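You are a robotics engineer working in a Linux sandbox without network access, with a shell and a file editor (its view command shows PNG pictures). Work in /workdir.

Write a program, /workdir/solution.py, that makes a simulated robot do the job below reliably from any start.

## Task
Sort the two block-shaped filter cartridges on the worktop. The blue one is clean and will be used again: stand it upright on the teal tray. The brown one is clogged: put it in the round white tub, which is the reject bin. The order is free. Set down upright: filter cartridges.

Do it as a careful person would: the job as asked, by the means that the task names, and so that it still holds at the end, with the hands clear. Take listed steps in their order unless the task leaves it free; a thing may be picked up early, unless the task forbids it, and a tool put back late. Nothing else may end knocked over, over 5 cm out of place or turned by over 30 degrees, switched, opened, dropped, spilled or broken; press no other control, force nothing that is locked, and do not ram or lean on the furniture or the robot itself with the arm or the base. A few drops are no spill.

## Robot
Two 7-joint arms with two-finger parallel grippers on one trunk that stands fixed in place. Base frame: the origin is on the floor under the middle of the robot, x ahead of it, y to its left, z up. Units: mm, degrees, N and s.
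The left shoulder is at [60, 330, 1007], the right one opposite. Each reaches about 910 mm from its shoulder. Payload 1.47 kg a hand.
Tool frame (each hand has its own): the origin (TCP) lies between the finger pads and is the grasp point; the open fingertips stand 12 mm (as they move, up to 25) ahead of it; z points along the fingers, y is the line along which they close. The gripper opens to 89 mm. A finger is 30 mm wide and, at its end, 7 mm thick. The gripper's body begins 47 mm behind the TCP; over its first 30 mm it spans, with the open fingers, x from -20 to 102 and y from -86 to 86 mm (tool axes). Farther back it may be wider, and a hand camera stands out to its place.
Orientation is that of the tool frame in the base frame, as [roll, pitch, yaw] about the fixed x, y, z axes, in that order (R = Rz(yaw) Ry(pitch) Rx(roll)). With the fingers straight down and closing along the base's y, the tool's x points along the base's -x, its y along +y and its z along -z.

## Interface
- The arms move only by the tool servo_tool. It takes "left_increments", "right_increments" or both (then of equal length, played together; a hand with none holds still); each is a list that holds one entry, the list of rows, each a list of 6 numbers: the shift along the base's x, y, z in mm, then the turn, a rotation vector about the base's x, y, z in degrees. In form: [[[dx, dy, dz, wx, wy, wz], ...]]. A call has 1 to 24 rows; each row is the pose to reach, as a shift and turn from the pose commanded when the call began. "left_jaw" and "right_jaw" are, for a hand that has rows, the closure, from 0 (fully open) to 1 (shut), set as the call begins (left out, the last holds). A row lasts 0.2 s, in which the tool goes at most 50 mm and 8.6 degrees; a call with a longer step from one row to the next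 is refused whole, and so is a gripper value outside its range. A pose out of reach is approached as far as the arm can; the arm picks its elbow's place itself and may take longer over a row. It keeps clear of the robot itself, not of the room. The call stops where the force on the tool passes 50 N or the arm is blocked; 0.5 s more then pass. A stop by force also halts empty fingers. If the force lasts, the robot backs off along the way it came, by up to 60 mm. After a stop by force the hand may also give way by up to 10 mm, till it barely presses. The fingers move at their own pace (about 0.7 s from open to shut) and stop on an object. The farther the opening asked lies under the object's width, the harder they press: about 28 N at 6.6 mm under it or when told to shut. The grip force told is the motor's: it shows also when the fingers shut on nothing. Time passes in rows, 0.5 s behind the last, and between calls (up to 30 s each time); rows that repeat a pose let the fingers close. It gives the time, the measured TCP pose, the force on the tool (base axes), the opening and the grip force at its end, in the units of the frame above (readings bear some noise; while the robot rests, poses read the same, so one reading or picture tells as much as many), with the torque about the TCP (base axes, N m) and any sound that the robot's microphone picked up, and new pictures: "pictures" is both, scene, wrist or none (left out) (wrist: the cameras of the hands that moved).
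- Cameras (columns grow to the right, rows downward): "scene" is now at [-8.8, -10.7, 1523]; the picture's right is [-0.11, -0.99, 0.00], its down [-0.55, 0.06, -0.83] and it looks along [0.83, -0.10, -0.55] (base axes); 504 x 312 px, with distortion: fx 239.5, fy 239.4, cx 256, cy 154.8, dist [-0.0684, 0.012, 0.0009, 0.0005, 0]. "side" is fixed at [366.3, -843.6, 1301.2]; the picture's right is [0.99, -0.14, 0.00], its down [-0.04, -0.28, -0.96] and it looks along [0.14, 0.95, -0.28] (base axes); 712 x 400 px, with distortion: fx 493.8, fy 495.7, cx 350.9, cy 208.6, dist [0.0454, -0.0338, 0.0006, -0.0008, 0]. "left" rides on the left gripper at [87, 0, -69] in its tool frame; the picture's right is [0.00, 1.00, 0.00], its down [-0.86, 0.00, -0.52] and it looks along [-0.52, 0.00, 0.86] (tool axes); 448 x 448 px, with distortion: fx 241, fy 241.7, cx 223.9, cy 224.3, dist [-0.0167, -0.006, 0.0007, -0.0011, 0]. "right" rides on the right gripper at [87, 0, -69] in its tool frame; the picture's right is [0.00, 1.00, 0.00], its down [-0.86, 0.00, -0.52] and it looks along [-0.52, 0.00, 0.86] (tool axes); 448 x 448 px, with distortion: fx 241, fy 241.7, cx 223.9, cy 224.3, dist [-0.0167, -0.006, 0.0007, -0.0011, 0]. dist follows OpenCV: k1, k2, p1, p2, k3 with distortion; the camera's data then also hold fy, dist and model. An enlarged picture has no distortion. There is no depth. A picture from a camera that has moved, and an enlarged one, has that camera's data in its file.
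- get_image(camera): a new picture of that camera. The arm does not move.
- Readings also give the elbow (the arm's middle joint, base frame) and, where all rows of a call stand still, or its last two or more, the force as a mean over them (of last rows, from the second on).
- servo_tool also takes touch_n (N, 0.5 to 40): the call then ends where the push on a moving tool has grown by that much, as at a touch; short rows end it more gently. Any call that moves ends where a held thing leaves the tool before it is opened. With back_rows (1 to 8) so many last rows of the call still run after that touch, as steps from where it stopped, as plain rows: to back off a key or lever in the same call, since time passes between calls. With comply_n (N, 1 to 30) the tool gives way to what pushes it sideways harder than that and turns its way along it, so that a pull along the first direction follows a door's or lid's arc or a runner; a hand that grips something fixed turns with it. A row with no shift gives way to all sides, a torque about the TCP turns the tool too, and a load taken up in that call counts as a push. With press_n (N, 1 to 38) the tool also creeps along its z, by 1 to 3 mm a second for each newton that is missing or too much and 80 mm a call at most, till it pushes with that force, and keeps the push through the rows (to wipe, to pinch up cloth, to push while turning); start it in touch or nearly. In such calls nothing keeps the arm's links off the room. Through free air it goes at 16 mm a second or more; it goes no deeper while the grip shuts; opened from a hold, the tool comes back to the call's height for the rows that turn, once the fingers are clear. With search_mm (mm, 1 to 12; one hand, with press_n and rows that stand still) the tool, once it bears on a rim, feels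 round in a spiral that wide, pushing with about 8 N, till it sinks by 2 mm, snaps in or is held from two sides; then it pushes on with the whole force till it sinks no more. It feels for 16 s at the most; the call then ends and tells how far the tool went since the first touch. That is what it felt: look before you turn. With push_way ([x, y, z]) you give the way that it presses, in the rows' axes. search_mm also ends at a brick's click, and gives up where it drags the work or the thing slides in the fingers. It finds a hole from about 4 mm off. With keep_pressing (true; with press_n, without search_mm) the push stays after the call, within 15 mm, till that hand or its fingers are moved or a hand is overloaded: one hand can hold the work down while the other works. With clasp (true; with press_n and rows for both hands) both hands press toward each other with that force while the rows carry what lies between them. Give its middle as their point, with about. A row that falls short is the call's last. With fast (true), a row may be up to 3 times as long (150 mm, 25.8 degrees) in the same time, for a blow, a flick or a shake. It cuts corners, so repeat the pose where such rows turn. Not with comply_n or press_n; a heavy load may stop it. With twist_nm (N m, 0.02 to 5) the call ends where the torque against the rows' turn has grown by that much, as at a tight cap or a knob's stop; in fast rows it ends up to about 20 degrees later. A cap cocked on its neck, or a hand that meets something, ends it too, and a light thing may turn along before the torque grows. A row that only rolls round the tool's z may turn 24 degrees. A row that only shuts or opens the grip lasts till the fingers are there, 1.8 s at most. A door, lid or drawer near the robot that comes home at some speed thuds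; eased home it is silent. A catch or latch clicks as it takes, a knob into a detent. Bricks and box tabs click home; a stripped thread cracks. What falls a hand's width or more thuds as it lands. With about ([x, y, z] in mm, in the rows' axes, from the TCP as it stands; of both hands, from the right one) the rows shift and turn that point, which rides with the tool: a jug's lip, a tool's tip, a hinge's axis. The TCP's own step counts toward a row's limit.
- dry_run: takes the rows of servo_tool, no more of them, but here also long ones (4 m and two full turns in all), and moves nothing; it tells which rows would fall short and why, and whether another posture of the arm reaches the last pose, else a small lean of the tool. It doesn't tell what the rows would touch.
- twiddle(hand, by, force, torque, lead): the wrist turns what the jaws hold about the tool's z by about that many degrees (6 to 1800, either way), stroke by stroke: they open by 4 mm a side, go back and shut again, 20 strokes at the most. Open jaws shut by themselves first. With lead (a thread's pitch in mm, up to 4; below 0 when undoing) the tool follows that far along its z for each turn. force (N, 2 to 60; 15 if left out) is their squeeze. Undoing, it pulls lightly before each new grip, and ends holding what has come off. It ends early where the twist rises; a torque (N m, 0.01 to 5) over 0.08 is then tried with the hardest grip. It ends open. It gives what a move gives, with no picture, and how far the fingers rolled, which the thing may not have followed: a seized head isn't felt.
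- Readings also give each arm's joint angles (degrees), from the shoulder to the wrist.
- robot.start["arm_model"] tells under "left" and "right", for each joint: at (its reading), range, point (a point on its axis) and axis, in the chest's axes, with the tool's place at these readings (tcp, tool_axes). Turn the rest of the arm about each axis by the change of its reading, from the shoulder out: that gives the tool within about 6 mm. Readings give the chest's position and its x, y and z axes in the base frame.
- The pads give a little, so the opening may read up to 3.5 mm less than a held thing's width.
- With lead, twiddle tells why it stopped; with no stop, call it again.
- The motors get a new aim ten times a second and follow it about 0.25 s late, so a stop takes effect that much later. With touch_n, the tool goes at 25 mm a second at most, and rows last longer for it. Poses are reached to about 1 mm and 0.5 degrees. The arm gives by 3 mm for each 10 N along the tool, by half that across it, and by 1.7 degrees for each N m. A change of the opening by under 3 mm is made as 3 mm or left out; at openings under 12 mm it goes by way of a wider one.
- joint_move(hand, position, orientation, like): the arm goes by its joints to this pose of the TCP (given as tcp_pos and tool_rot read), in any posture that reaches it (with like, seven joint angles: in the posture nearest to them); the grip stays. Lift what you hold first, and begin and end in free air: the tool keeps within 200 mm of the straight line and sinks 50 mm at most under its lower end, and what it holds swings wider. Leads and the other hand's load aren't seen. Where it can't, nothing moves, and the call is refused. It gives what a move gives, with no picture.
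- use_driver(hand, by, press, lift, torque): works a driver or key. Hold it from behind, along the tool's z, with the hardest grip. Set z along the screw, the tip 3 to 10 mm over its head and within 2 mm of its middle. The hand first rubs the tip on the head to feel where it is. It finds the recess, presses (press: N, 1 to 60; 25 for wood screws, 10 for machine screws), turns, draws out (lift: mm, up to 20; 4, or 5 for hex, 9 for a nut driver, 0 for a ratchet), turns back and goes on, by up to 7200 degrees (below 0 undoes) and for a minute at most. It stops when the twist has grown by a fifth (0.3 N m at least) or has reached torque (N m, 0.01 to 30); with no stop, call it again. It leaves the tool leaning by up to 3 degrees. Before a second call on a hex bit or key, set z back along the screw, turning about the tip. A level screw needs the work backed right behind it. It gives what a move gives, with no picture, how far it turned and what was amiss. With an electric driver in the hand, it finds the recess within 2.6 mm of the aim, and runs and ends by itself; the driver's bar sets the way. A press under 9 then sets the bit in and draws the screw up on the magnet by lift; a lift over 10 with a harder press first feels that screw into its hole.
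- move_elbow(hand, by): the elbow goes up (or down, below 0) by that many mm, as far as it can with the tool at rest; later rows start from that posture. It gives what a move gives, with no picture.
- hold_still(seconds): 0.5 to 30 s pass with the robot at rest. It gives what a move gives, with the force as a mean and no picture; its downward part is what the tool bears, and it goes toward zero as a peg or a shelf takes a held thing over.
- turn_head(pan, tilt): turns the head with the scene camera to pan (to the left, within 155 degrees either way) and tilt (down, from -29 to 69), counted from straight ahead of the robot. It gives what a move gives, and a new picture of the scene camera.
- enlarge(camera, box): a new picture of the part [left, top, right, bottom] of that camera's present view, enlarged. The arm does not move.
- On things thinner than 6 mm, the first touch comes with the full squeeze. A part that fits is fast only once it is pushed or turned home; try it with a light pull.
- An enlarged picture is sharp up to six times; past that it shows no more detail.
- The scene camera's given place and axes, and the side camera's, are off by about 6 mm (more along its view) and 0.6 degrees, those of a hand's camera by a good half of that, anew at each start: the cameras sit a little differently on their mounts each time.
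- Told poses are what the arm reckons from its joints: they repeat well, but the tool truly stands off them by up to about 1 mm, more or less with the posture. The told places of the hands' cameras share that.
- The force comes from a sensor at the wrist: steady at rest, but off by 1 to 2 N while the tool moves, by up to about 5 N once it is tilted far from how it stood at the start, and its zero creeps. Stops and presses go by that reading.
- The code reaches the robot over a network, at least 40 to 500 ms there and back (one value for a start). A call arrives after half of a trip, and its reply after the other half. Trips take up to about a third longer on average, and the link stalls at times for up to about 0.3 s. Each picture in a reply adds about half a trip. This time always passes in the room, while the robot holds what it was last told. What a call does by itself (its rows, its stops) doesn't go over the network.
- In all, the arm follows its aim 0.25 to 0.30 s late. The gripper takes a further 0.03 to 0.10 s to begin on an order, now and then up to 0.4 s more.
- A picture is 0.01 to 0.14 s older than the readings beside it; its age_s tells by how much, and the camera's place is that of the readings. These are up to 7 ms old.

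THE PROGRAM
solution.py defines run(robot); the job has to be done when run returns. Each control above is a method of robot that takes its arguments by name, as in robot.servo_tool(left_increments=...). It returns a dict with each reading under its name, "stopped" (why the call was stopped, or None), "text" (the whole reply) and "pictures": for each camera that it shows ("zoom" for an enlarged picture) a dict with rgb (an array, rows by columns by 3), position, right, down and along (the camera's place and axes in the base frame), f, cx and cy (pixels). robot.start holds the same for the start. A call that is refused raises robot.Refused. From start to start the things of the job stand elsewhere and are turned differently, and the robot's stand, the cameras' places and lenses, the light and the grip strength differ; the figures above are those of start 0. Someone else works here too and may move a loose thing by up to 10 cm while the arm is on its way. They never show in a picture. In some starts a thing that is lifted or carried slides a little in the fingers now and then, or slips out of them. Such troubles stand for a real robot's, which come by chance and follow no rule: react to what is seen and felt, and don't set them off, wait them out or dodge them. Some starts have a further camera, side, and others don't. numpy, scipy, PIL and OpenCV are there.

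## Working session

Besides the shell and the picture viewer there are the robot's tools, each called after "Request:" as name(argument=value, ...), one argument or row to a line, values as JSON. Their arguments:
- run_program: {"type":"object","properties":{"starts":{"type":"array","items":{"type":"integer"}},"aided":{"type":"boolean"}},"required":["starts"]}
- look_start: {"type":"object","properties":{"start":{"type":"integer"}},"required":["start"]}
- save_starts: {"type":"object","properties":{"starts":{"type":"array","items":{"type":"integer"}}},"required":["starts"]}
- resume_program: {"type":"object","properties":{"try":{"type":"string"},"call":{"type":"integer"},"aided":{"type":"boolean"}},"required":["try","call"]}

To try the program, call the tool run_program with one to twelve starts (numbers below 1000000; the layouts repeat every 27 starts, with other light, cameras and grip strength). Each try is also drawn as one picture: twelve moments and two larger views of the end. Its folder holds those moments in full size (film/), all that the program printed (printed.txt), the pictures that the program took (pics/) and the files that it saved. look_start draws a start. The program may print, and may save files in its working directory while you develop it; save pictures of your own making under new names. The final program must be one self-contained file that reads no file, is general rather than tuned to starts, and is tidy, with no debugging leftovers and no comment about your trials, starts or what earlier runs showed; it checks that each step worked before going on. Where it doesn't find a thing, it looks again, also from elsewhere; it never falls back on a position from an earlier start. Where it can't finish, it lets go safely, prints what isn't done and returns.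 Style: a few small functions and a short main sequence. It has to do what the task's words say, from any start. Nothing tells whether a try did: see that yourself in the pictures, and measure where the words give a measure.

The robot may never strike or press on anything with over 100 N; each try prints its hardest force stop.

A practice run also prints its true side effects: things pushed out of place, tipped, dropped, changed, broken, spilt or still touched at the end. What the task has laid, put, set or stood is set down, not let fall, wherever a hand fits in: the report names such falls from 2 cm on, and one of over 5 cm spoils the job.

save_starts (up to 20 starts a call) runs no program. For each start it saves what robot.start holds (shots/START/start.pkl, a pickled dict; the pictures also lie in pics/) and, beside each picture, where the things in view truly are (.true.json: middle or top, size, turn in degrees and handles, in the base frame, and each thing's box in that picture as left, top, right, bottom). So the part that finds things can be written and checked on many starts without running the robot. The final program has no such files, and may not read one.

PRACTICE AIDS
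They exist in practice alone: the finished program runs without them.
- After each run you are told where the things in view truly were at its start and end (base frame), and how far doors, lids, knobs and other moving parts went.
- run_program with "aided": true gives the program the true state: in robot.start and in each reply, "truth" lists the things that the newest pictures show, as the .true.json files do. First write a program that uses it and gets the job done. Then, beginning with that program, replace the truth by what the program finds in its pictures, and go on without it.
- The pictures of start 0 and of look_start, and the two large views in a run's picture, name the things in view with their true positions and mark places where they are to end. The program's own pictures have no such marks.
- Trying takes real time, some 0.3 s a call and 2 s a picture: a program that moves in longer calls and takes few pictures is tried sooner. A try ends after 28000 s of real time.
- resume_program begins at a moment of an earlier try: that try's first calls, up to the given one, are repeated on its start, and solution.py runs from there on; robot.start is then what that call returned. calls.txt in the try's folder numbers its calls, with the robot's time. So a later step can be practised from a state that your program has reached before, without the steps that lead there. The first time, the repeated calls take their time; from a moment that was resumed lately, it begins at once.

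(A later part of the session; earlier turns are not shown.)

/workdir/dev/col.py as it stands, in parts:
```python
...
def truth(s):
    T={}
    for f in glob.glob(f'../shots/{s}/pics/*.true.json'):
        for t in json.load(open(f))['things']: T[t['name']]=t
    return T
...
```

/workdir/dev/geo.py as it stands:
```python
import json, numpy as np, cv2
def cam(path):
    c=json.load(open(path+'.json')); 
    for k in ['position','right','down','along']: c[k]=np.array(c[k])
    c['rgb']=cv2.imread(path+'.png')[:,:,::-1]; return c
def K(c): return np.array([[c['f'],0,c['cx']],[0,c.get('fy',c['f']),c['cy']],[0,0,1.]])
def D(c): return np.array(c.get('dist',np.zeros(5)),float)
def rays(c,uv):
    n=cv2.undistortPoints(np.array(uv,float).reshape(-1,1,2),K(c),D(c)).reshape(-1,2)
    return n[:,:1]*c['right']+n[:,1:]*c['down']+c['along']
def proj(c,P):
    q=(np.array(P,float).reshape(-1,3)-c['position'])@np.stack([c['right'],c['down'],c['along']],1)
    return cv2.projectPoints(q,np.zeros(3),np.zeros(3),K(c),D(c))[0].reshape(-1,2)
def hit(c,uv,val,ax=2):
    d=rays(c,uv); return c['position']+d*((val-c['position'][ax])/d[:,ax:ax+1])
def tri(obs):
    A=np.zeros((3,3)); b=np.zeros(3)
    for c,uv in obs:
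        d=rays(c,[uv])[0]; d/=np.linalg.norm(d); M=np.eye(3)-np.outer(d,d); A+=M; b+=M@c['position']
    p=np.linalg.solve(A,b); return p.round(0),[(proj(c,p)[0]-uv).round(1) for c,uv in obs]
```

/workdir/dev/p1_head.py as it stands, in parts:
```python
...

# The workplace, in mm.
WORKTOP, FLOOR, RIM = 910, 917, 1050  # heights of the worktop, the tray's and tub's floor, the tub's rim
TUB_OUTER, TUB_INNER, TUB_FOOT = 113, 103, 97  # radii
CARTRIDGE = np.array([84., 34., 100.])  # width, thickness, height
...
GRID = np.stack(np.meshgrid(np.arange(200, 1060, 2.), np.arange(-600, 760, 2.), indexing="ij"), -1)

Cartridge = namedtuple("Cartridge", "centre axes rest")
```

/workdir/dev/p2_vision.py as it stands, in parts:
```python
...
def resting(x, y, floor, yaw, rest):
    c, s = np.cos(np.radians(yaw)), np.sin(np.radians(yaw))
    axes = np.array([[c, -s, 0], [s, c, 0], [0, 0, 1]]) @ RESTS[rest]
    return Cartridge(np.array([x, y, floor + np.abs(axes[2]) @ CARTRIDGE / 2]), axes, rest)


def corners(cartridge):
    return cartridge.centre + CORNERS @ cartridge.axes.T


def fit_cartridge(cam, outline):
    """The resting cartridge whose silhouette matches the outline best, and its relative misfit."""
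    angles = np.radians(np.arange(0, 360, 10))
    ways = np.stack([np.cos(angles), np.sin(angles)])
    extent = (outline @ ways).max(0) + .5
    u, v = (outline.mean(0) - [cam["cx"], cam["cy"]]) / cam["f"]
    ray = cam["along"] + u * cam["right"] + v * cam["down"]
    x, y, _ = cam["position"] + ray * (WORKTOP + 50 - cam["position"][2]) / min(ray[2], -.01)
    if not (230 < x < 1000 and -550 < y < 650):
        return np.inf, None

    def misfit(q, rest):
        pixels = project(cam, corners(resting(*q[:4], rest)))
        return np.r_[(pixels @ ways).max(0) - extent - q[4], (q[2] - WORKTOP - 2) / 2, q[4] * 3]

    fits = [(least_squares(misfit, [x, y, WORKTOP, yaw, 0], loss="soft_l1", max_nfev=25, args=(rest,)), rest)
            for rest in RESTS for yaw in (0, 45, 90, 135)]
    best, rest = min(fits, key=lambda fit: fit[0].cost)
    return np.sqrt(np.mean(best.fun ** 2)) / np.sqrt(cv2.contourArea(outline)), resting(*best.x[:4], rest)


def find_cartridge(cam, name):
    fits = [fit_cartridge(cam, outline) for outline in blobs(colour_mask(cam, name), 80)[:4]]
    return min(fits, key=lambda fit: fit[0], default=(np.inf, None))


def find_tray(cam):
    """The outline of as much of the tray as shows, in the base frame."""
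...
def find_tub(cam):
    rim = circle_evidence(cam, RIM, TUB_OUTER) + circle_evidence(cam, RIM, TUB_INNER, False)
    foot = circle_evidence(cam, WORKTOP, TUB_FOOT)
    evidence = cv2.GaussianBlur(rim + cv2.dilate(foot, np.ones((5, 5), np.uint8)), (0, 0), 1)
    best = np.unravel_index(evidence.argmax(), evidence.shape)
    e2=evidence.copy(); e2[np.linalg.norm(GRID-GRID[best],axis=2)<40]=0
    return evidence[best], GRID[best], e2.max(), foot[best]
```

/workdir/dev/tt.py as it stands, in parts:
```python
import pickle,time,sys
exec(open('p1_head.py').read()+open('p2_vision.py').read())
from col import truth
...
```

```bash
cd /workdir/dev; python3 - <<'E'
s=open('p2_vision.py').read()
a=s.index('    e2=evidence.copy()')
s=s[:a]+'''    return evidence[best], GRID[best]

'''
s=s.replace('''    best, rest = min(fits, key=lambda fit: fit[0].cost)''','''    best, rest = min(fits, key=lambda fit: fit[0].cost / (2 if fit[1] == "upright" else 1))''')
open('p2_vision.py','w').write(s)
s=open('p1_head.py').read()
s=s.replace('''Cartridge = namedtuple("Cartridge", "centre axes rest")
''','''CARTRIDGE_POINTS = np.array(list(product((-.5, 0, .5), (-.5, .5), (-.5, 0, .5)))) * CARTRIDGE

# The robot.
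SHOULDER = np.array([60., 330., 1007.])
WRIST_REACH = 649
FULL_OPENING, READY_OPENING = 88.7, 56
HOVER = 1095  # height at which the empty hand clears everything on the worktop
RIGHT_PARKED = np.array([200., -480., 1280.])
VIEWS = np.array([[380., 420, 1250, 0, 38], [490, 280, 1200, 0, 40], [500, 60, 1200, -25, 45],
                  [470, 440, 1200, 10, 35], [640, 260, 1170, -5, 58], [560, -130, 1180, -40, 55]])

Cartridge = namedtuple("Cartridge", "centre axes rest")
Grasp = namedtuple("Grasp", "pose opening held")  # held: the cartridge in the tool's frame
''')
open('p1_head.py','w').write(s)
E
cat > p3_plan.py <<'E'

# ---------------------------------------------------------------- planning

def level(heading):
    return np.array([np.cos(np.radians(heading)), np.sin(np.radians(heading)), 0 * heading]).T


def bearing(point):
    """Heading from the shoulder to a point."""
    return np.degrees(np.arctan2(point[1] - SHOULDER[1], point[0] - SHOULDER[0]))


def tool_axes(pose):
    ahead, tilt = level(pose[..., 3]), np.radians(pose[..., 4:])
    x = ahead * np.cos(tilt) + UP * np.sin(tilt)
    z = ahead * np.sin(tilt) - UP * np.cos(tilt)
    return np.stack([x, np.cross(z, x), z], -1)


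def moved(pose, up=0., back=0., tilt=0.):
    return pose + np.r_[UP * up - level(pose[3]) * back, 0, tilt]


def interpolate(route, step, turn):
    """Poses along a route, at most so many mm and degrees apart."""
    poses = [route[:1]]
    for a, b in zip(route, route[1:]):
        count = int(max(np.linalg.norm((b - a)[:3]) / step, np.linalg.norm((b - a)[3:]) / turn)) + 1
        poses.append(np.linspace(a, b, count + 1)[1:])
    return np.vstack(poses)


def hand_spheres(opening):
    """Fingers, knuckles, body, the box under it, camera and flange as rows of x, y, z, radius."""
    half, tip = opening / 2, 26 - 14 * (opening / FULL_OPENING) ** 2
    side = [(x, half + 6, tip - back, 8) for x in (-8, 8) for back in (7, 25, 43)]
    side += [(0, 25 + .87 * half, -23 - .65 * half, 13), (0, 42 + .73 * half, -30 - .9 * half, 14),
             (0, 26, -73, 28), (0, 22, -105, 33), (0, 15, -135, 38), (-46, 8, -95, 14), (-46, 8, -112, 14)]
    middle = [(88, 0, -84, 22), (0, 0, -180, 42), (0, 0, -225, 42), (0, 0, -262, 42)]
    return np.vstack([side, np.multiply(side, [1, -1, 1, 1]), middle])


def furniture_gap(points):
    """Distance to the worktop, wall cupboards and appliances, drawn large enough for any stand."""
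    x, y, z = np.moveaxis(points, -1, 0)
    cupboards = np.max([1355 - z, -70 - y, np.min([560 - x, .7 * (1010 - x - y), 730 - y], 0)], 0)
    coffee_maker = np.max([z - 1175, 540 - y, x - 260], 0)
    toaster = np.max([z - 1115, 540 - y, 550 - x], 0)
    return np.min([z - WORKTOP + 10, cupboards, coffee_maker, toaster], 0)


def things_gap(points, world, ignored):
    """Distance to the tub's wall and to the cartridges other than the ignored one."""
    gap = np.full(points.shape[:-1], np.inf)
    if "tub" in world:
        wall = np.interp(points[..., 2], [WORKTOP, RIM], [TUB_FOOT, TUB_OUTER]) - 5
        beside = np.abs(np.linalg.norm(points[..., :2] - world["tub"], axis=-1) - wall) - 5
        gap = np.hypot(np.maximum(beside, 0), np.maximum(points[..., 2] - RIM, 0))
    for name in GOALS:
        if name in world and name != ignored:
            outside = np.abs((points - world[name].centre) @ world[name].axes) - CARTRIDGE / 2
            gap = np.minimum(gap, np.linalg.norm(np.maximum(outside, 0), axis=-1))
    return gap


def margin(route, world, opening, ignored=None, held=None):
    """The least room, in mm, that a route leaves to obstacles and to the ends of the arm's reach."""
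    poses = interpolate(np.array(route), 8, 3)
    axes, spheres = tool_axes(poses), hand_spheres(opening)
    flange, fingers = poses[:, :3] - 247 * axes[..., 2] - SHOULDER, axes[..., 2]
    outward = flange - fingers * np.sum(flange * fingers, 1, keepdims=True)
    wrist = flange - 76 * outward / np.linalg.norm(outward, axis=1, keepdims=True)
    stretch = np.linalg.norm(wrist, axis=1)
    points = np.concatenate([poses[:, None, :3] + spheres[:, :3] @ axes.swapaxes(1, 2),
                             SHOULDER + wrist[:, None]], 1)
    gaps = np.minimum(furniture_gap(points), things_gap(points, world, ignored)) - np.r_[spheres[:, 3], 55]
    room = min(gaps.min(), WRIST_REACH + 3 - stretch.max(), (stretch.min() - 190) / 6, AMPLE)
    if held is not None:
        load = poses[:, None, :3] + (held.centre + CARTRIDGE_POINTS @ held.axes.T) @ axes.swapaxes(1, 2)
        room = min(room, things_gap(load, world, ignored).min())
    return room


def free_route(start, goal, world, opening):
    """The clearest of a few ways for the empty hand, with its margin."""
    low, high = (start, goal) if start[2] < goal[2] else (goal, start)
    routes = [[goal], [np.r_[high[:2], low[2:]], goal], [np.r_[high[:2], low[2], high[3:]], goal],
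              [np.r_[high[:3], low[3:]], goal], [np.r_[VIEWS[1][:2], low[2:]], VIEWS[1], goal]]
    rooms = [margin([start, *route], world, opening) - index for index, route in enumerate(routes)]
    return max(rooms), routes[int(np.argmax(rooms))]


def grasp_of(cartridge, heading, tilt):
    """The grasp near the cartridge's top, from the end on which the hand comes."""
    length = np.abs(level(heading) @ cartridge.axes) @ CARTRIDGE
    top = corners(cartridge)[:, 2].max()
    point = np.r_[cartridge.centre[:2], max(top - 15, WORKTOP + 24)]
    point -= level(heading) * (np.sign(tilt) * (length - CARTRIDGE[0]) / 2 + .3 * tilt)
    pose = np.r_[point, heading, tilt]
    axes = tool_axes(pose)
    held = Cartridge(axes.T @ (cartridge.centre - point), axes.T @ cartridge.axes, cartridge.rest)
    return Grasp(pose, FULL_OPENING if cartridge.rest == "flat" else READY_OPENING, held)


def grasps(cartridge):
    along = cartridge.axes[:, 0 if cartridge.rest == "upright" else 2]
    radial = bearing(cartridge.centre)
    tilts = (35, 30, 38, 25, 15, 5, 45, 55, 65) if cartridge.rest == "upright" else (-30, -20, 45, 55, 65)
    for flip, tilt in product((0, 180), tilts):
        turn = (np.degrees(np.arctan2(along[1], along[0])) + flip - radial + 180) % 360 - 180
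        if abs(turn) < 160:
            yield grasp_of(cartridge, radial + turn, tilt)


def hover_over(pose):
    return moved(pose, up=HOVER - pose[2], back=.6 * pose[4])


def standing_pose(held, spot, heading):
    """The hand's pose in which the held cartridge stands upright on the spot."""
    x, _, z = held.axes[:, 2]
    tilt = (np.degrees(np.arctan2(x, -z)) + 90) % 180 - 90
    pose = np.r_[spot + UP * CARTRIDGE[2] / 2, heading, tilt]
    pose[:3] -= tool_axes(pose) @ held.centre
    return pose


def spots(goal, world):
    """Where a cartridge may be stood, as point, heading and the cost of that choice."""
    if goal == "tub":
        heading = bearing(world["tub"])
        return [(np.r_[world["tub"], FLOOR] + level(heading) * ahead, heading, 0) for ahead in range(0, 41, 5)]
    if goal == "tray":
        middle = np.array(cv2.minAreaRect(world["tray"])[0])
        points = [middle + shift for shift in product(range(-90, 91, 30), repeat=2)]
        points = [(p, cv2.pointPolygonTest(world["tray"], tuple(p), True)) for p in points]
        return [(np.r_[p, FLOOR], bearing(p), np.linalg.norm(p - middle) / 30) for p, depth in points if depth > 105]
    points = [p for p in product((480., 540.), (120., 200., 280., 360., 440.))
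              if cv2.pointPolygonTest(world["tray"], p, True) < -75 and np.linalg.norm(p - world["tub"]) > 210]
    return [(np.r_[p, WORKTOP], bearing(p) + turn, abs(turn) / 45) for p in points for turn in range(-135, 136, 45)]


def deliveries(grasp, start, name, goal, world):
    """Ways to stand the held cartridge on the goal, the best first: score and route.

    A route leads from the start by a viewpoint before the goal and a pose over it to the standing pose.
    """
    ends = []
    for spot, heading, cost in spots(goal, world):
        end = standing_pose(grasp.held, spot, heading)
        ends.append((margin([end], world, grasp.opening, name, grasp.held), cost, end))
    found = []
    for room, cost, end in sorted(ends, key=lambda e: e[1] - e[0])[:3]:
        for height, lean in product((1045, 1125, 1170), (0, 12, 24)):
            over = moved(end, up=height - end[2], tilt=lean)
            before = moved(over, back=130 if goal == "tub" else 0)
            for first_lean in {0, lean}:
                route = [moved(start, up=max(height - start[2], 0), tilt=first_lean), before, over, end]
                way = margin([start, *route], world, grasp.opening, name, grasp.held)
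                if min(room, way) > TIGHT:
                    found.append((room + way - cost - (height - 1045) / 40 - (lean + first_lean) / 12, route))
    return sorted(found, key=lambda f: -f[0])


def plans(name, goal, start, world):
    """Ways to bring a cartridge to the goal, the best first: score, grasp, approach and delivery."""
    found = []
    for grasp in grasps(world[name]):
        hover = hover_over(grasp.pose)
        room = margin([hover, grasp.pose], world, grasp.opening, name)
        if room > TIGHT:
            way, approach = free_route(start, hover, world, grasp.opening)
            ways_on = deliveries(grasp, moved(grasp.pose, up=LIFT), name, goal, world) if way > TIGHT else []
            cost = abs(grasp.pose[3] - bearing(grasp.pose)) / 20 + abs(grasp.pose[4] - 33) / 5
            found += [(2 * room + score - cost, grasp, approach, route) for score, route in ways_on[:1]]
    return sorted(found, key=lambda f: -f[0])

E
python3 - <<'E'
s=open('p1_head.py').read()
s=s.replace('RIGHT_PARKED','LIFT = 35  # the first lift of a cartridge\nTIGHT, AMPLE = 3, 25  # the least room that a move may leave, and the most that counts\nUP = np.array([0., 0., 1.])\nRIGHT_PARKED')
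s=s.replace('# The workplace, in mm.','GOALS = {"blue": "tray", "brown": "tub"}\n\n# The workplace, in mm.')
open('p1_head.py','w').write(s)
E
cat > tp.py <<'E'
import pickle,time,sys
exec(open('p1_head.py').read()+open('p2_vision.py').read()+open('p3_plan.py').read())
from col import truth
np.set_printoptions(suppress=True,precision=0,linewidth=200)
N={'blue':'filter cartridge','brown':'clogged filter cartridge'}
def tworld(s):
    T=truth(s); w={n:resting(*T[k]['centre'][:2],910,T[k]['yaw'],'upright') for n,k in N.items()}
    w['tub']=np.array(T['plastic tub']['centre'][:2]); t=T['meal tray']
    w['tray']=cv2.boxPoints((t['centre'][:2],(410,300),t['yaw'])).reshape(-1,1,2); return w
def wr(p):
    a=tool_axes(p); f=p[:3]-247*a[:,2]-SHOULDER; o=f-a[:,2]*(f@a[:,2]); w=f-76*o/np.linalg.norm(o); return int(np.linalg.norm(w))
if __name__=='__main__':
  for s in range(27):
    w=tworld(s)
    for n,g in GOALS.items():
        t0=time.time(); P=plans(n,g,VIEWS[0],w)
        if not P: print(s,n,'NONE'); continue
        sc,gr,ap,ro=P[0]
        print(s,n[:2],f'{sc:.0f}',gr.pose[3:],'w',wr(gr.pose),'pick',round(margin([hover_over(gr.pose),gr.pose],w,56,n)),len(ap),'h',ro[0][2].round(),ro[0][4].round(),ro[2][4].round(),'end',round(margin([ro[-1]],w,56,n,gr.held)),'way',round(margin(ro,w,56,n,gr.held)),'w',wr(ro[-1]),f'{time.time()-t0:.1f}s')
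E
python3 tp.py
```

```text
0 bl 97 [25. 30.] w 401 pick 25 1 h 1045.0 30.0 30.0 end 25 way 24 w 532 0.2s
0 br 48 [-59.  35.] w 334 pick 18 1 h 1170.0 35.0 59.0 end 13 way 8 w 555 0.3s
1 bl 92 [57. 25.] w 342 pick 25 1 h 1125.0 25.0 49.0 end 25 way 24 w 550 0.3s
1 br 57 [-39.  30.] w 327 pick 23 1 h 1170.0 30.0 54.0 end 15 way 4 w 501 0.3s
2 blue NONE
2 br 61 [53. 35.] w 367 pick 25 1 h 1170.0 35.0 59.0 end 13 way 8 w 548 0.4s
3 bl 92 [15.  5.] w 368 pick 25 1 h 1045.0 5.0 5.0 end 25 way 25 w 580 0.4s
3 br 62 [57. 35.] w 393 pick 25 1 h 1170.0 35.0 59.0 end 13 way 8 w 536 0.3s
4 bl 66 [-35.  38.] w 364 pick 21 1 h 1170.0 38.0 62.0 end 25 way 8 w 524 0.1s
4 br 21 [-40.  35.] w 212 pick 4 1 h 1170.0 35.0 59.0 end 13 way 8 w 502 0.2s
5 bl 93 [124.  30.] w 410 pick 25 1 h 1045.0 30.0 30.0 end 25 way 25 w 557 0.5s
5 br 61 [73. 35.] w 395 pick 25 1 h 1170.0 35.0 59.0 end 13 way 8 w 501 0.3s
6 bl 93 [-51.  35.] w 366 pick 25 1 h 1125.0 35.0 59.0 end 25 way 25 w 615 0.3s
6 br 57 [-83.  35.] w 406 pick 23 1 h 1170.0 35.0 59.0 end 13 way 8 w 562 0.4s
7 bl 93 [92. 35.] w 359 pick 25 1 h 1125.0 35.0 47.0 end 25 way 25 w 584 0.5s
7 br 22 [ 3. 35.] w 215 pick 4 1 h 1170.0 35.0 59.0 end 13 way 8 w 504 0.2s
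8 bl 43 [37. 25.] w 229 pick 7 1 h 1125.0 25.0 49.0 end 25 way 12 w 619 0.1s
8 br 61 [71. 35.] w 404 pick 25 1 h 1170.0 35.0 59.0 end 13 way 8 w 505 0.3s
9 bl 52 [-3. 15.] w 286 pick 16 1 h 1125.0 15.0 39.0 end 23 way 8 w 629 0.1s
9 br 61 [-92.  35.] w 338 pick 25 1 h 1170.0 35.0 59.0 end 13 way 8 w 506 0.6s
10 blue NONE
10 br 78 [137.  25.] w 375 pick 25 1 h 1170.0 25.0 49.0 end 24 way 17 w 455 0.3s
11 bl 95 [-57.  25.] w 343 pick 25 1 h 1045.0 25.0 25.0 end 25 way 25 w 607 0.4s
11 br 61 [118.  30.] w 521 pick 25 1 h 1170.0 30.0 54.0 end 19 way 5 w 494 0.5s
12 bl 90 [-18.  15.] w 337 pick 25 1 h 1125.0 15.0 27.0 end 25 way 25 w 604 0.3s
12 br 60 [-24.  25.] w 298 pick 18 1 h 1170.0 25.0 49.0 end 24 way 8 w 486 0.2s
13 bl 88 [52. 35.] w 319 pick 22 1 h 1125.0 35.0 47.0 end 25 way 25 w 556 0.3s
13 br 48 [-23.  35.] w 291 pick 17 1 h 1170.0 35.0 59.0 end 13 way 8 w 558 0.2s
14 bl 92 [106.  35.] w 400 pick 25 1 h 1125.0 35.0 35.0 end 25 way 25 w 515 0.4s
14 br 58 [29. 25.] w 280 pick 15 1 h 1170.0 25.0 49.0 end 24 way 13 w 472 0.3s
15 bl 82 [-52.  15.] w 384 pick 25 1 h 1045.0 15.0 27.0 end 23 way 19 w 629 0.2s
15 br 60 [20. 35.] w 333 pick 24 1 h 1170.0 35.0 59.0 end 13 way 8 w 493 0.3s
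16 bl 95 [-68.  25.] w 345 pick 25 1 h 1045.0 25.0 37.0 end 25 way 25 w 626 0.6s
16 br 23 [61. 38.] w 527 pick 12 2 h 1170.0 62.0 62.0 end 6 way 6 w 600 0.1s
17 bl 85 [-61.  30.] w 341 pick 25 1 h 1125.0 30.0 54.0 end 25 way 23 w 576 0.4s
17 br 22 [-76.  35.] w 422 pick 6 1 h 1170.0 59.0 59.0 end 13 way 8 w 490 0.2s
18 bl 88 [42.  5.] w 352 pick 25 1 h 1125.0 5.0 17.0 end 25 way 24 w 625 0.3s
18 br 51 [-39.  30.] w 304 pick 19 1 h 1170.0 30.0 54.0 end 15 way 4 w 506 0.2s
19 bl 92 [71. 35.] w 344 pick 25 1 h 1125.0 35.0 47.0 end 25 way 25 w 609 0.4s
19 br 62 [19. 35.] w 398 pick 25 1 h 1170.0 35.0 59.0 end 13 way 8 w 559 0.3s
20 bl 86 [-84.  55.] w 410 pick 23 1 h 1125.0 55.0 55.0 end 25 way 25 w 466 0.4s
20 br 51 [-53.  35.] w 306 pick 19 1 h 1170.0 35.0 59.0 end 13 way 8 w 497 0.3s
21 bl 91 [117.  45.] w 559 pick 24 2 h 1045.0 45.0 45.0 end 25 way 25 w 594 0.1s
21 br 63 [-76.  35.] w 349 pick 25 1 h 1170.0 35.0 59.0 end 13 way 8 w 590 0.5s
22 bl 97 [-20.  38.] w 355 pick 25 1 h 1045.0 38.0 38.0 end 25 way 25 w 607 0.3s
22 br 63 [ 1. 35.] w 385 pick 25 1 h 1170.0 35.0 59.0 end 13 way 8 w 624 0.2s
23 bl 95 [28. 25.] w 347 pick 25 1 h 1045.0 25.0 25.0 end 25 way 25 w 599 0.4s
23 br 62 [-30.  35.] w 439 pick 25 1 h 1170.0 59.0 59.0 end 13 way 8 w 460 0.2s
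24 bl 92 [-84.  45.] w 399 pick 25 2 h 1045.0 45.0 57.0 end 25 way 25 w 623 0.6s
24 br 57 [29. 35.] w 419 pick 25 1 h 1170.0 59.0 59.0 end 9 way 8 w 640 0.3s
25 bl 90 [-19.  45.] w 387 pick 25 1 h 1170.0 69.0 69.0 end 25 way 25 w 599 0.2s
25 br 60 [14. 35.] w 450 pick 25 1 h 1170.0 35.0 59.0 end 13 way 6 w 634 0.4s
26 bl 87 [-1. 15.] w 339 pick 25 1 h 1170.0 15.0 39.0 end 25 way 25 w 613 0.2s
26 br 66 [88. 30.] w 554 pick 25 1 h 1170.0 30.0 54.0 end 19 way 9 w 482 0.4s
```

```bash
cd /workdir/dev; python3 - <<'E'
s=open('p3_plan.py').read()
s=s.replace('''def grasp_of(cartridge, heading, tilt):
    """The grasp near the cartridge's top, from the end on which the hand comes."""''','''def grasp_of(cartridge, heading, tilt, offset):
    """The grasp near the cartridge's top, offset from its middle toward the hand."""''')
s=s.replace('''    point = np.r_[cartridge.centre[:2], max(top - 15, WORKTOP + 24)]
    point -= level(heading) * (np.sign(tilt) * (length - CARTRIDGE[0]) / 2 + .3 * tilt)''','''    point = np.r_[cartridge.centre[:2], max(top - 15 - max(tilt - 45, 0) / 3, WORKTOP + 24)]
    point -= level(heading) * (np.sign(tilt) * (length - CARTRIDGE[0]) / 2 + offset)''')
s=s.replace('''    return Grasp(pose, FULL_OPENING if cartridge.rest == "flat" else READY_OPENING, held)''','''    return Grasp(pose, FULL_OPENING if cartridge.rest == "flat" else READY_OPENING, held, offset)''')
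s=s.replace('''    tilts = (35, 30, 38, 25, 15, 5, 45, 55, 65) if cartridge.rest == "upright" else (-30, -20, 45, 55, 65)
    for flip, tilt in product((0, 180), tilts):''','''    for flip, (tilt, offset) in product((0, 180), GRIPS[cartridge.rest == "upright"]):''')
s=s.replace('''        if abs(turn) < 160:
            yield grasp_of(cartridge, radial + turn, tilt)''','''        if abs(turn) < 160:
            yield grasp_of(cartridge, radial + turn, tilt, offset)''')
s=s.replace('product((1045, 1125, 1170), (0, 12, 24))','product((1045, 1125, 1160), (0, 15, 30))')
s=s.replace('''            for first_lean in {0, lean}:
                route = [moved(start, up=max(height - start[2], 0), tilt=first_lean), before, over, end]''','''            for first_lean, back in product({0, lean}, (0, 50)):
                route = [moved(start, max(height - start[2], 0), back, first_lean), before, over, end]''')
s=s.replace('(lean + first_lean) / 12, route','(lean + first_lean + back) / 15, route')
s=s.replace('moved(grasp.pose, up=LIFT)','lifted(grasp.pose)')
s=s.replace('''def standing_pose''','''def lifted(pose):
    return moved(pose, up=LIFT, back=.2 * pose[4])


def standing_pose''')
s=s.replace('abs(grasp.pose[4] - 33) / 5','abs(grasp.pose[4] - 33) / 5 + abs(grasp.offset) / 4')
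open('p3_plan.py','w').write(s)
s=open('p1_head.py').read()
s=s.replace('"pose opening held")','"pose opening held offset")')
s=s.replace('RIGHT_PARKED =','''GRIPS = {True: [(5, 0), (15, 4), (25, 7), (30, 9), (35, 10), (38, 11), (45, 14), (55, 17), (55, 30), (70, 22), (70, 36)],
         False: [(-30, -9), (-20, -6), (45, 14), (55, 17), (65, 20)]}  # tilt and offset, by whether it's upright
RIGHT_PARKED =''')
open('p1_head.py','w').write(s)
E
python3 tp.py | awk '$1==2||$1==10||$1==4||$1==16||$1==17||$1==24||$1==25||$1==0'
cat > p4_act.py <<'E'

# ---------------------------------------------------------------- acting

class Trouble(Exception):
    """A step didn't work out."""


class Arm:
    """The left arm with its latest reading."""

    def __init__(self, robot):
        self.robot, self.reading = robot, robot.start
        self.heading = np.copysign(180, robot.start["left_joint angles"][6])

    @property
    def axes(self):
        return Rotation.from_euler("xyz", self.reading["left_tool_rot"], degrees=True).as_matrix()

    @property
    def pose(self):
        x, y, z = self.axes.T
        heading = self.heading + (np.degrees(np.arctan2(y[0], -y[1])) - self.heading + 180) % 360 - 180
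        return np.r_[self.reading["left_tcp_pos"], heading, np.degrees(np.arctan2(x[2], -z[2]))]

    @property
    def opening(self):
        return self.reading["left_opening"]

    def rows(self, poses):
        turns = Rotation.from_matrix(tool_axes(poses) @ self.axes.T).as_rotvec(degrees=True)
        return [np.hstack([poses[:, :3] - self.reading["left_tcp_pos"], turns]).tolist()]

    def reaches(self, route):
        poses = interpolate(np.array([self.pose, *route]), 400, 60)[1:25]
        return "fall short" not in self.robot.dry_run(left_increments=self.rows(poses))["text"]

    def follow(self, route, step=40, turn=6, **options):
        """Moves along a route and returns why it was stopped, if it was."""
        poses = interpolate(np.array([self.pose, *route]), step, turn)[1:]
        for part in np.array_split(poses, len(poses) // 24 + 1):
            self.reading = self.robot.servo_tool(left_increments=self.rows(part), **options)
            self.heading = part[len(part) // 2, 3]
            if self.reading["stopped"]:
                return self.reading["stopped"]
        return None

    def go(self, route, **options):
        stopped = self.follow(route, **options)
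        if stopped or np.linalg.norm((self.pose - route[-1])[:3]) > 8:
            raise Trouble(stopped or "the hand fell short")

    def set_jaws(self, opening):
        self.reading = self.robot.servo_tool(left_increments=[[[0.] * 6] * 4], left_jaw=1 - opening / FULL_OPENING)


def park_right_arm(robot):
    shift = RIGHT_PARKED - robot.start["right_tcp_pos"]
    robot.servo_tool(right_increments=[[[*(shift * part), 0, 0, 0] for part in np.linspace(0, 1, 17)[1:]]])


def look(arm, world, names, cameras=("left", "scene")):
    """Updates the world with those of the named things that show clearly, and returns their names."""
    seen = set()
    for camera in cameras:
        if not set(names) - seen:
            break
        cam = arm.robot.get_image(camera=camera)["pictures"][camera]
        for name in set(names) - seen:
            if name == "tub":
                evidence, thing = find_tub(cam)
                clear = evidence > .3
            elif name == "tray":
                thing = find_tray(cam)
                clear = thing is not None and cv2.contourArea(thing) > 100000
            else:
                misfit, thing = find_cartridge(cam, name)
                clear = misfit < .04
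            if clear:
                world[name] = thing
                seen.add(name)
    return seen


def travel(arm, world, pose):
    arm.go(free_route(arm.pose, pose, world, arm.opening)[1])


def survey(arm, world, names):
    """Looks from one place after another till all the named things are found."""
    missing = set(names)
    for view in VIEWS:
        travel(arm, world, view)
        missing -= look(arm, world, missing)
        if not missing:
            return
    raise Trouble(f"can't find: {', '.join(sorted(missing))}")


def choose(arm, world, names):
    options = [(plan[0], name, GOALS[name], *plan[1:]) for name in names
               for plan in plans(name, GOALS[name], arm.pose, world)[:6]]
    for _, name, goal, grasp, approach, delivery in sorted(options, key=lambda o: -o[0]):
        if arm.reaches([*approach, grasp.pose, *delivery]):
            return name, goal, grasp, approach
    raise Trouble("no way")


def pick(arm, world, names):
    for _ in range(4):
        name, goal, grasp, approach = choose(arm, world, names)
        arm.go(approach, left_jaw=1 - grasp.opening / FULL_OPENING)
        if name not in look(arm, world, [name, "tub"], ["left"]):
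            raise Trouble("not seen")
        fresh = min(grasps(world[name]), key=lambda g: np.linalg.norm(g.pose - grasp.pose) + abs(g.offset - grasp.offset))
        if np.linalg.norm(fresh.pose - grasp.pose) < 25:
            break
    grasp = fresh
    hover = hover_over(grasp.pose)
    arm.go([hover, (hover + grasp.pose) / 2], step=20, pictures="wrist")
    arm.go([grasp.pose], step=5, touch_n=6, pictures="wrist")
    arm.set_jaws(0)
    arm.robot.get_image(camera="left")
    arm.go([lifted(grasp.pose)], step=10, pictures="both")
    if arm.opening < 25:
        raise Trouble("missed")
    return name, goal, grasp


def put(arm, world, name, goal, grasp):
    route = deliveries(grasp, arm.pose, name, goal, world)[0][1]
    arm.go(route[:2], step=25, turn=4, pictures="wrist")
    look(arm, world, [goal])
    route = deliveries(grasp, arm.pose, name, goal, world)[0][1]
    over, end = route[-2:]
    arm.go([over, moved(end, up=20)], step=15, turn=3, pictures="wrist")
    arm.follow([moved(end, up=-12)], step=2, touch_n=4, pictures="wrist")
    arm.set_jaws(grasp.opening)
    arm.go([moved(end, up=20), moved(over, up=max(HOVER - over[2], 0))], step=20, turn=4)
    view = np.r_[end[:2], 1170, end[3], 60]
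    travel(arm, world, moved(view, back=130))
    look(arm, world, [name], ["left"])


def run(robot):
    arm, world = Arm(robot), {}
    park_right_arm(robot)
    robot.turn_head(pan=8, tilt=40)
    left = ["blue", "brown"]
    for _ in range(4):
        try:
            survey(arm, world, [*left, "tub", "tray"])
            name, goal, grasp = pick(arm, world, left)
            put(arm, world, name, goal, grasp)
            left.remove(name)
        except Trouble as trouble:
            print(trouble)
            arm.set_jaws(56)
            arm.follow([moved(arm.pose, up=max(HOVER - arm.pose[2], 0))])
        if not left:
            break
    travel(arm, world, VIEWS[0])
E
cat > harness.py <<'E'


# ================= development harness =================
import pickle as _pk, time as _tm
np.set_printoptions(suppress=True, precision=1, linewidth=200)
_N = {"filter cartridge": "blue", "clogged filter cartridge": "brown", "meal tray": "tray", "plastic tub": "tub"}
_T, _LOG = {}, []
class _Proxy:
    def __init__(s, r): s._r = r; s.start = r.start; s.Refused = r.Refused; s._truth(r.start)
    def _truth(s, r):
        for t in r.get("truth") or []:
            n = _N.get(t["name"])
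            if n:
                k = (t["centre"], t["yaw"], t["tilt"])
                if n in _T and (np.linalg.norm(np.subtract(_T[n][0], k[0])) > 2 or _T[n][2] != k[2]): print("      TRUTH", n, k)
                _T[n] = k
    def __getattr__(s, m):
        def f(**kw):
            r = getattr(s._r, m)(**kw)
            if m == "dry_run":
                if "short" in r["text"]: print("   dry:", r["text"][:230])
            elif m not in ("get_image", "turn_head", "enlarge") and "right_increments" not in kw:
                snd = [l for l in r["text"].splitlines() if "sound" in l]
                print(f"  {r['t']:.1f} {m[:5]}", np.round(r["left_tcp_pos"]).astype(int), "J", np.round(r["left_joint angles"]).astype(int), "E", np.round(r["left_elbow"]).astype(int), "F", r["left_ft_force"], "T", r["left_ft_torque"], "o", r["left_opening"], r["left_gripper_force"], r["stopped"] or "", *snd)
            s._truth(r)
            if r.get("pictures") and m != "dry_run": _LOG.append(dict(r, call=m, known=dict(_T)))
            return r
        return f
_look = look
def look(arm, world, names, *a, **k):
    seen = _look(arm, world, names, *a, **k)
    o = "   look " + " ".join(f"[{n} MISSING]" for n in names if n not in seen)
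    for n in seen:
        t = _T.get(n)
        if n == "tub": o += f" tub {world[n] - (t[0][:2] if t else 0)}"
        elif n == "tray": o += f" tray {np.array(cv2.minAreaRect(world[n])[0]) - (t[0][:2] if t else 0)}"
        else:
            b = world[n]; yaw = np.degrees(np.arctan2(b.axes[0, 1], -b.axes[1, 1]))
            o += f" {n} {b.rest} {b.centre - (t[0] if t else 0)} {(yaw - (t[1] if t else 0) + 90) % 180 - 90:.0f}"
    print(o)
    return seen
_run = run
def run(robot):
    try: _run(_Proxy(robot))
    finally: _pk.dump(_LOG, open("log.pkl", "wb"))
E
cat > build.sh <<'E'
cd /workdir/dev; cat p1_head.py p2_vision.py p3_plan.py p4_act.py > clean.py
if [ "$1" = clean ]; then cp clean.py ../solution.py; else cat clean.py harness.py > ../solution.py; fi
E
sh build.sh
```

```text
0 bl 94 [25. 30.] w 401 pick 25 1 h 1045.0 45.0 45.0 end 25 way 25 w 532 0.3s
0 br 53 [-59.  30.] w 348 pick 18 1 h 1160.0 30.0 60.0 end 15 way 12 w 566 0.6s
2 blue NONE
2 br 66 [53. 30.] w 374 pick 25 1 h 1160.0 30.0 60.0 end 15 way 12 w 559 0.9s
4 bl 67 [-35.  38.] w 365 pick 21 1 h 1160.0 38.0 68.0 end 25 way 18 w 525 0.3s
4 br 37 [-40.  25.] w 255 pick 11 1 h 1160.0 25.0 55.0 end 20 way 4 w 531 0.3s
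10 bl 33 [89. 70.] w 410 pick 9 1 h 1045.0 70.0 70.0 end 25 way 24 w 385 0.1s
10 br 74 [137.  30.] w 383 pick 25 1 h 1160.0 30.0 45.0 end 19 way 17 w 437 0.6s
16 bl 93 [-68.  25.] w 345 pick 25 1 h 1045.0 25.0 40.0 end 25 way 25 w 626 1.2s
16 br 18 [61. 38.] w 527 pick 12 2 h 1160.0 68.0 68.0 end 6 way 3 w 600 0.3s
17 bl 86 [-61.  30.] w 341 pick 25 1 h 1125.0 30.0 60.0 end 25 way 25 w 601 0.7s
17 br 31 [-76.  30.] w 428 pick 9 1 h 1160.0 60.0 60.0 end 15 way 12 w 502 0.4s
24 bl 89 [96. 35.] w 411 pick 25 1 h 1045.0 50.0 50.0 end 25 way 25 w 617 1.3s
24 br 56 [29. 35.] w 419 pick 25 1 h 1160.0 35.0 65.0 end 9 way 8 w 641 0.7s
25 bl 91 [-19.  38.] w 413 pick 25 1 h 1045.0 38.0 53.0 end 25 way 25 w 623 0.5s
25 br 59 [14. 30.] w 460 pick 25 1 h 1160.0 30.0 60.0 end 10 way 10 w 640 0.8s
```

Request:
run_program(
  starts=[0],
  aided=true,
)

```text
start 0: the program ran to its end; ended at 85 s after 42 calls; force stops 0; side effects: none; picture: runs/005_start0/film.png
truly, at the start (base frame, mm): filter cartridge middle [598.0, 275.0, 960.0], turned 25.0 degrees; meal tray middle [621.0, -93.0, 920.0], turned 95.0 degrees; clogged filter cartridge middle [497.0, 250.0, 960.0], turned 121.0 degrees; plastic tub middle [778.0, 335.0, 980.0], turned 88.0 degrees; coffee maker lid middle [142.0, 668.0, 1152.0], turned to -0.0 degrees (shut 0.0, open 88.0)
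truly, at the end (base frame, mm): filter cartridge middle [622.0, -95.0, 965.0], turned -37.0 degrees; meal tray middle [621.0, -93.0, 920.0], turned 95.0 degrees; clogged filter cartridge middle [799.0, 335.0, 964.0], turned -180.0 degrees; plastic tub middle [778.0, 335.0, 980.0], turned 88.0 degrees; coffee maker lid middle [142.0, 668.0, 1152.0], turned to -0.0 degrees (shut 0.0, open 88.0); two-handled beaker middle [701.0, 566.0, 1416.0], turned -45.0 degrees; coffee carafe middle [162.0, 634.0, 1003.0], turned 0.0 degrees; coffee maker power switch middle [177.0, 554.0, 926.0], turned to -0.0 degrees (shut 0.0, open 50.0); mug middle [340.0, 808.0, 1399.0], turned 68.0 degrees; coffee maker middle [142.0, 669.0, 1030.0], turned 0.0 degrees
truly, parts that move: coffee maker lid turns from 0 (shut) to 88 (open) degrees: -0 at the start, -0 to -0 on the way, -0 at the end; coffee maker power switch turns from 0 (shut) to 50 (open) degrees: -0 at the start, -0 to -0 on the way, -0 at the end; toaster browning dial turns from 0 (shut) to 250 (open) degrees: 100 at the start, 100 to 100 on the way, 100 at the end; crockery cupboard cutlery drawer slides from 0 (shut) to 440 (open) mm: 0 at the start, 0 to 0 on the way, 0 at the end; toaster lever slides from 0 (shut) to 76 (open) mm: -0 at the start, -0 to -0 on the way, -0 at the end
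  41.8 servo [ 512  -10 1169] J [ -4 -20  41 127  48  10 -38] E [   0  291 1296] F [-0.2, 0.4, -0.8] T [-0.1, -0.09, -0.03] o 55.9 0.1 
   look  blue upright [  4.7  -5.5 -11. ] 1
  45.8 servo [ 381  419 1250] J [-29 -48   1 124  18  71 -28] E [-101  241 1241] F [-0.4, 0.4, -0.2] T [-0.05, -0.06, -0.03] o 55.9 0.0 
   look  brown upright [-9.6  5.9  1.4] -2 tub [-2.  3.] tray [-12.    9.5]
  51.2 servo [ 474  279 1096] J [ -2 -23  -4 125  28  68 -75] E [  -7  332 1297] F [-0.1, 0.1, -0.1] T [-0.04, -0.01, -0.01] o 55.9 0.0 
   look [tub MISSING] brown upright [-0.4 -1.4 -5.7] 1
  54.7 servo [ 487  265 1042] J [  0 -21  -2 132  30  57 -74] E [   4  331 1299] F [0.1, 0.2, -0.2] T [-0.03, 0.01, -0.02] o 55.9 0.0 
  57.5 servo [492 256 989] J [  1 -17  -2 138  34  48 -79] E [  23  332 1302] F [-0.1, 0.3, -0.4] T [-0.08, -0.02, -0.01] o 55.9 0.1 
  59.4 servo [492 256 989] J [  1 -17  -2 138  34  48 -79] E [  23  332 1302] F [-0.1, 0.3, -0.3] T [-0.09, -0.06, 0.0] o 34.0 27.3 
  60.8 servo [ 488  262 1024] J [  0 -20  -2 135  31  53 -76] E [   7  332 1300] F [0.1, 0.2, -0.8] T [-0.04, -0.01, -0.02] o 34.0 27.4 
      TRUTH brown ([493.0, 255.0, 995.0], 122.0, 1)
  66.2 servo [ 657  336 1160] J [-20 -10  20 126  20   4 -16] E [  66  313 1304] F [-0.5, 0.2, -0.9] T [-0.03, -0.04, -0.03] o 34.0 27.8 
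      TRUTH brown ([679.0, 336.0, 1139.0], -180.0, 30)
   look  tub [ 2. -1.]
  72.0 servo [ 791  334 1022] J [-18  32  24  78 -18  43  10] E [ 253  369 1230] F [-0.2, 0.2, -1.0] T [-0.03, -0.04, -0.03] o 34.0 27.5 
      TRUTH brown ([799.0, 335.0, 992.0], -180.0, 0)
  76.2 servo [791 334 993] J [-17  33  23  81 -19  38  11] E [ 257  370 1226] F [-0.4, 0.4, 0.5] T [-0.07, -0.01, -0.04] o 34.0 28.2 stopped in row 16 (left hand): the force on the tool changed by as much as was asked; the commanded pose now lies on the row's line, as far along as the tool got
      TRUTH brown ([799.0, 335.0, 964.0], -180.0, 0)
  78.0 servo [791 334 993] J [-17  33  23  81 -19  38  11] E [ 257  370 1226] F [-0.3, 0.4, -0.1] T [-0.05, -0.04, -0.03] o 55.9 0.0 
  80.6 servo [ 791  334 1160] J [-20  17  21  95 -20   9  15] E [ 193  358 1272] F [-0.2, 0.1, -0.1] T [-0.03, -0.04, -0.04] o 55.9 0.1 
  82.2 servo [ 661  333 1170] J [-25 -10  26 124  19   6 -15] E [  67  308 1304] F [-0.3, 0.3, -0.4] T [-0.03, -0.07, -0.06] o 55.9 0.1 
   look [brown MISSING]
  85.2 servo [ 380  421 1250] J [-26 -48   0 124  17  70 -27] E [-105  249 1241] F [-0.2, 0.5, -0.1] T [-0.07, -0.06, -0.05] o 55.9 0.0
```

```bash
cd /workdir; head -24 runs/005_start0/printed.txt | cut -c1-190; cat > dev/sheet.py <<'E'
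import sys,glob,cv2,numpy as np
d,pat=sys.argv[1],sys.argv[2]; g=sorted(glob.glob(f'/workdir/runs/{d}/pics/*_{pat}.png'))
if len(sys.argv)>3: g=[g[int(i)] for i in sys.argv[3].split(',')]
W=int(sys.argv[4]) if len(sys.argv)>4 else 280
ims=[]
for i,f in enumerate(g):
    im=cv2.imread(f); im=cv2.resize((255*(im/255.)**.75).astype(np.uint8),(W,W*im.shape[0]//im.shape[1]),interpolation=cv2.INTER_AREA); cv2.putText(im,f'{i}:'+f.split('/')[-1][:3],(3,16),0,.5,(0,0,255),1); ims.append(im)
n=min(1400//W,len(ims))
while len(ims)%n: ims.append(0*ims[0])
cv2.imwrite('/workdir/dev/a.png',np.vstack([np.hstack(ims[i:i+n]) for i in range(0,len(ims),n)]))
E
python3 dev/sheet.py 005_start0 left
```

```text
  8.8 servo [ 334  346 1267] J [ 26 -30 -27  91   7 114 -82] E [ -23  397 1285] F [-0.1, 0.1, -0.2] T [-0.02, -0.02, 0.01] o 88.7 0.0 
  12.5 servo [ 380  421 1250] J [-11 -49  -7 124   6  68 -17] E [-126  299 1238] F [-0.2, 0.1, -0.6] T [0.0, -0.06, 0.0] o 88.7 0.1 
   look  brown upright [-10.2   5.9   1.4] -5 blue upright [ 1.7  1.5 -0. ] -0 tub [-2.  3.] tray [-11.5   9.4]
  17.6 servo [ 575  264 1095] J [-28 -13  38 117 -12  50  41] E [  51  289 1302] F [-0.6, 0.4, 0.3] T [-0.06, -0.05, -0.04] o 55.9 0.1 
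   look  blue upright [ 1.6 -1.5 -9.6] 0 tub [-2. -1.]
  20.1 servo [ 584  266 1040] J [-29 -10  39 122 -17  42  47] E [  69  297 1303] F [-0.3, 0.2, 0.1] T [-0.05, -0.03, -0.03] o 55.9 0.1 
  23.1 servo [591 270 986] J [-30  -4  41 126 -26  35  55] E [  94  310 1302] F [-0.3, 0.5, 0.1] T [-0.07, -0.02, -0.03] o 55.9 0.1 
  24.9 servo [591 270 986] J [-30  -4  41 126 -26  35  55] E [  95  311 1302] F [-0.4, 0.5, 0.0] T [-0.05, -0.04, -0.03] o 34.0 27.8 
  26.4 servo [ 586  267 1021] J [-29  -8  39 124 -20  39  50] E [  77  301 1303] F [-0.1, 0.6, -0.5] T [-0.08, 0.0, -0.03] o 34.0 28.5 
      TRUTH blue ([594.0, 271.0, 995.0], 25.0, 0)
  30.7 servo [ 603  -78 1044] J [ -5  26  51  91 -31  43  18] E [ 223  303 1255] F [-0.2, 0.6, -0.6] T [-0.08, -0.05, -0.01] o 34.0 27.8 
      TRUTH blue ([610.0, -83.0, 1018.0], -37.0, 0)
   look  tray [ 0.9 -1.9]
  32.3 servo [ 614  -90 1023] J [ -1  31  48  89 -34  43  19] E [ 240  294 1241] F [-0.2, 0.3, -0.5] T [-0.04, -0.04, 0.0] o 34.0 27.5 
      TRUTH blue ([621.0, -95.0, 997.0], -38.0, 0)
  36.4 servo [615 -90 991] J [  0  32  46  91 -36  39  22] E [ 245  292 1237] F [0.3, 0.1, 1.4] T [-0.07, 0.0, 0.0] o 34.0 27.5 
      TRUTH blue ([622.0, -95.0, 965.0], -37.0, 0)
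  38.0 servo [615 -89 990] J [  0  32  46  92 -36  38  22] E [ 245  292 1237] F [-0.3, 0.3, -0.3] T [-0.05, -0.05, 0.0] o 55.9 0.1 
  39.8 servo [ 614  -90 1095] J [  0  29  51  79 -31  54  16] E [ 232  289 1246] F [-0.1, 0.2, -0.3] T [-0.05, -0.04, -0.02] o 55.9 0.1 
  41.8 servo [ 512  -10 1169] J [ -4 -20  41 127  48  10 -38] E [   0  291 1296] F [-0.2, 0.4, -0.8] T [-0.1, -0.09, -0.03] o 55.9 0.1 
   look  blue upright [  4.7  -5.5 -11. ] 1
  45.8 servo [ 381  419 1250] J [-29 -48   1 124  18  71 -28] E [-101  241 1241] F [-0.4, 0.4, -0.2] T [-0.05, -0.06, -0.03] o 55.9 0.0 
   look  brown upright [-9.6  5.9  1.4] -2 tub [-2.  3.] tray [-12.    9.5]
  51.2 servo [ 474  279 1096] J [ -2 -23  -4 125  28  68 -75] E [  -7  332 1297] F [-0.1, 0.1, -0.1] T [-0.04, -0.01, -0.01] o 55.9 0.0 
```

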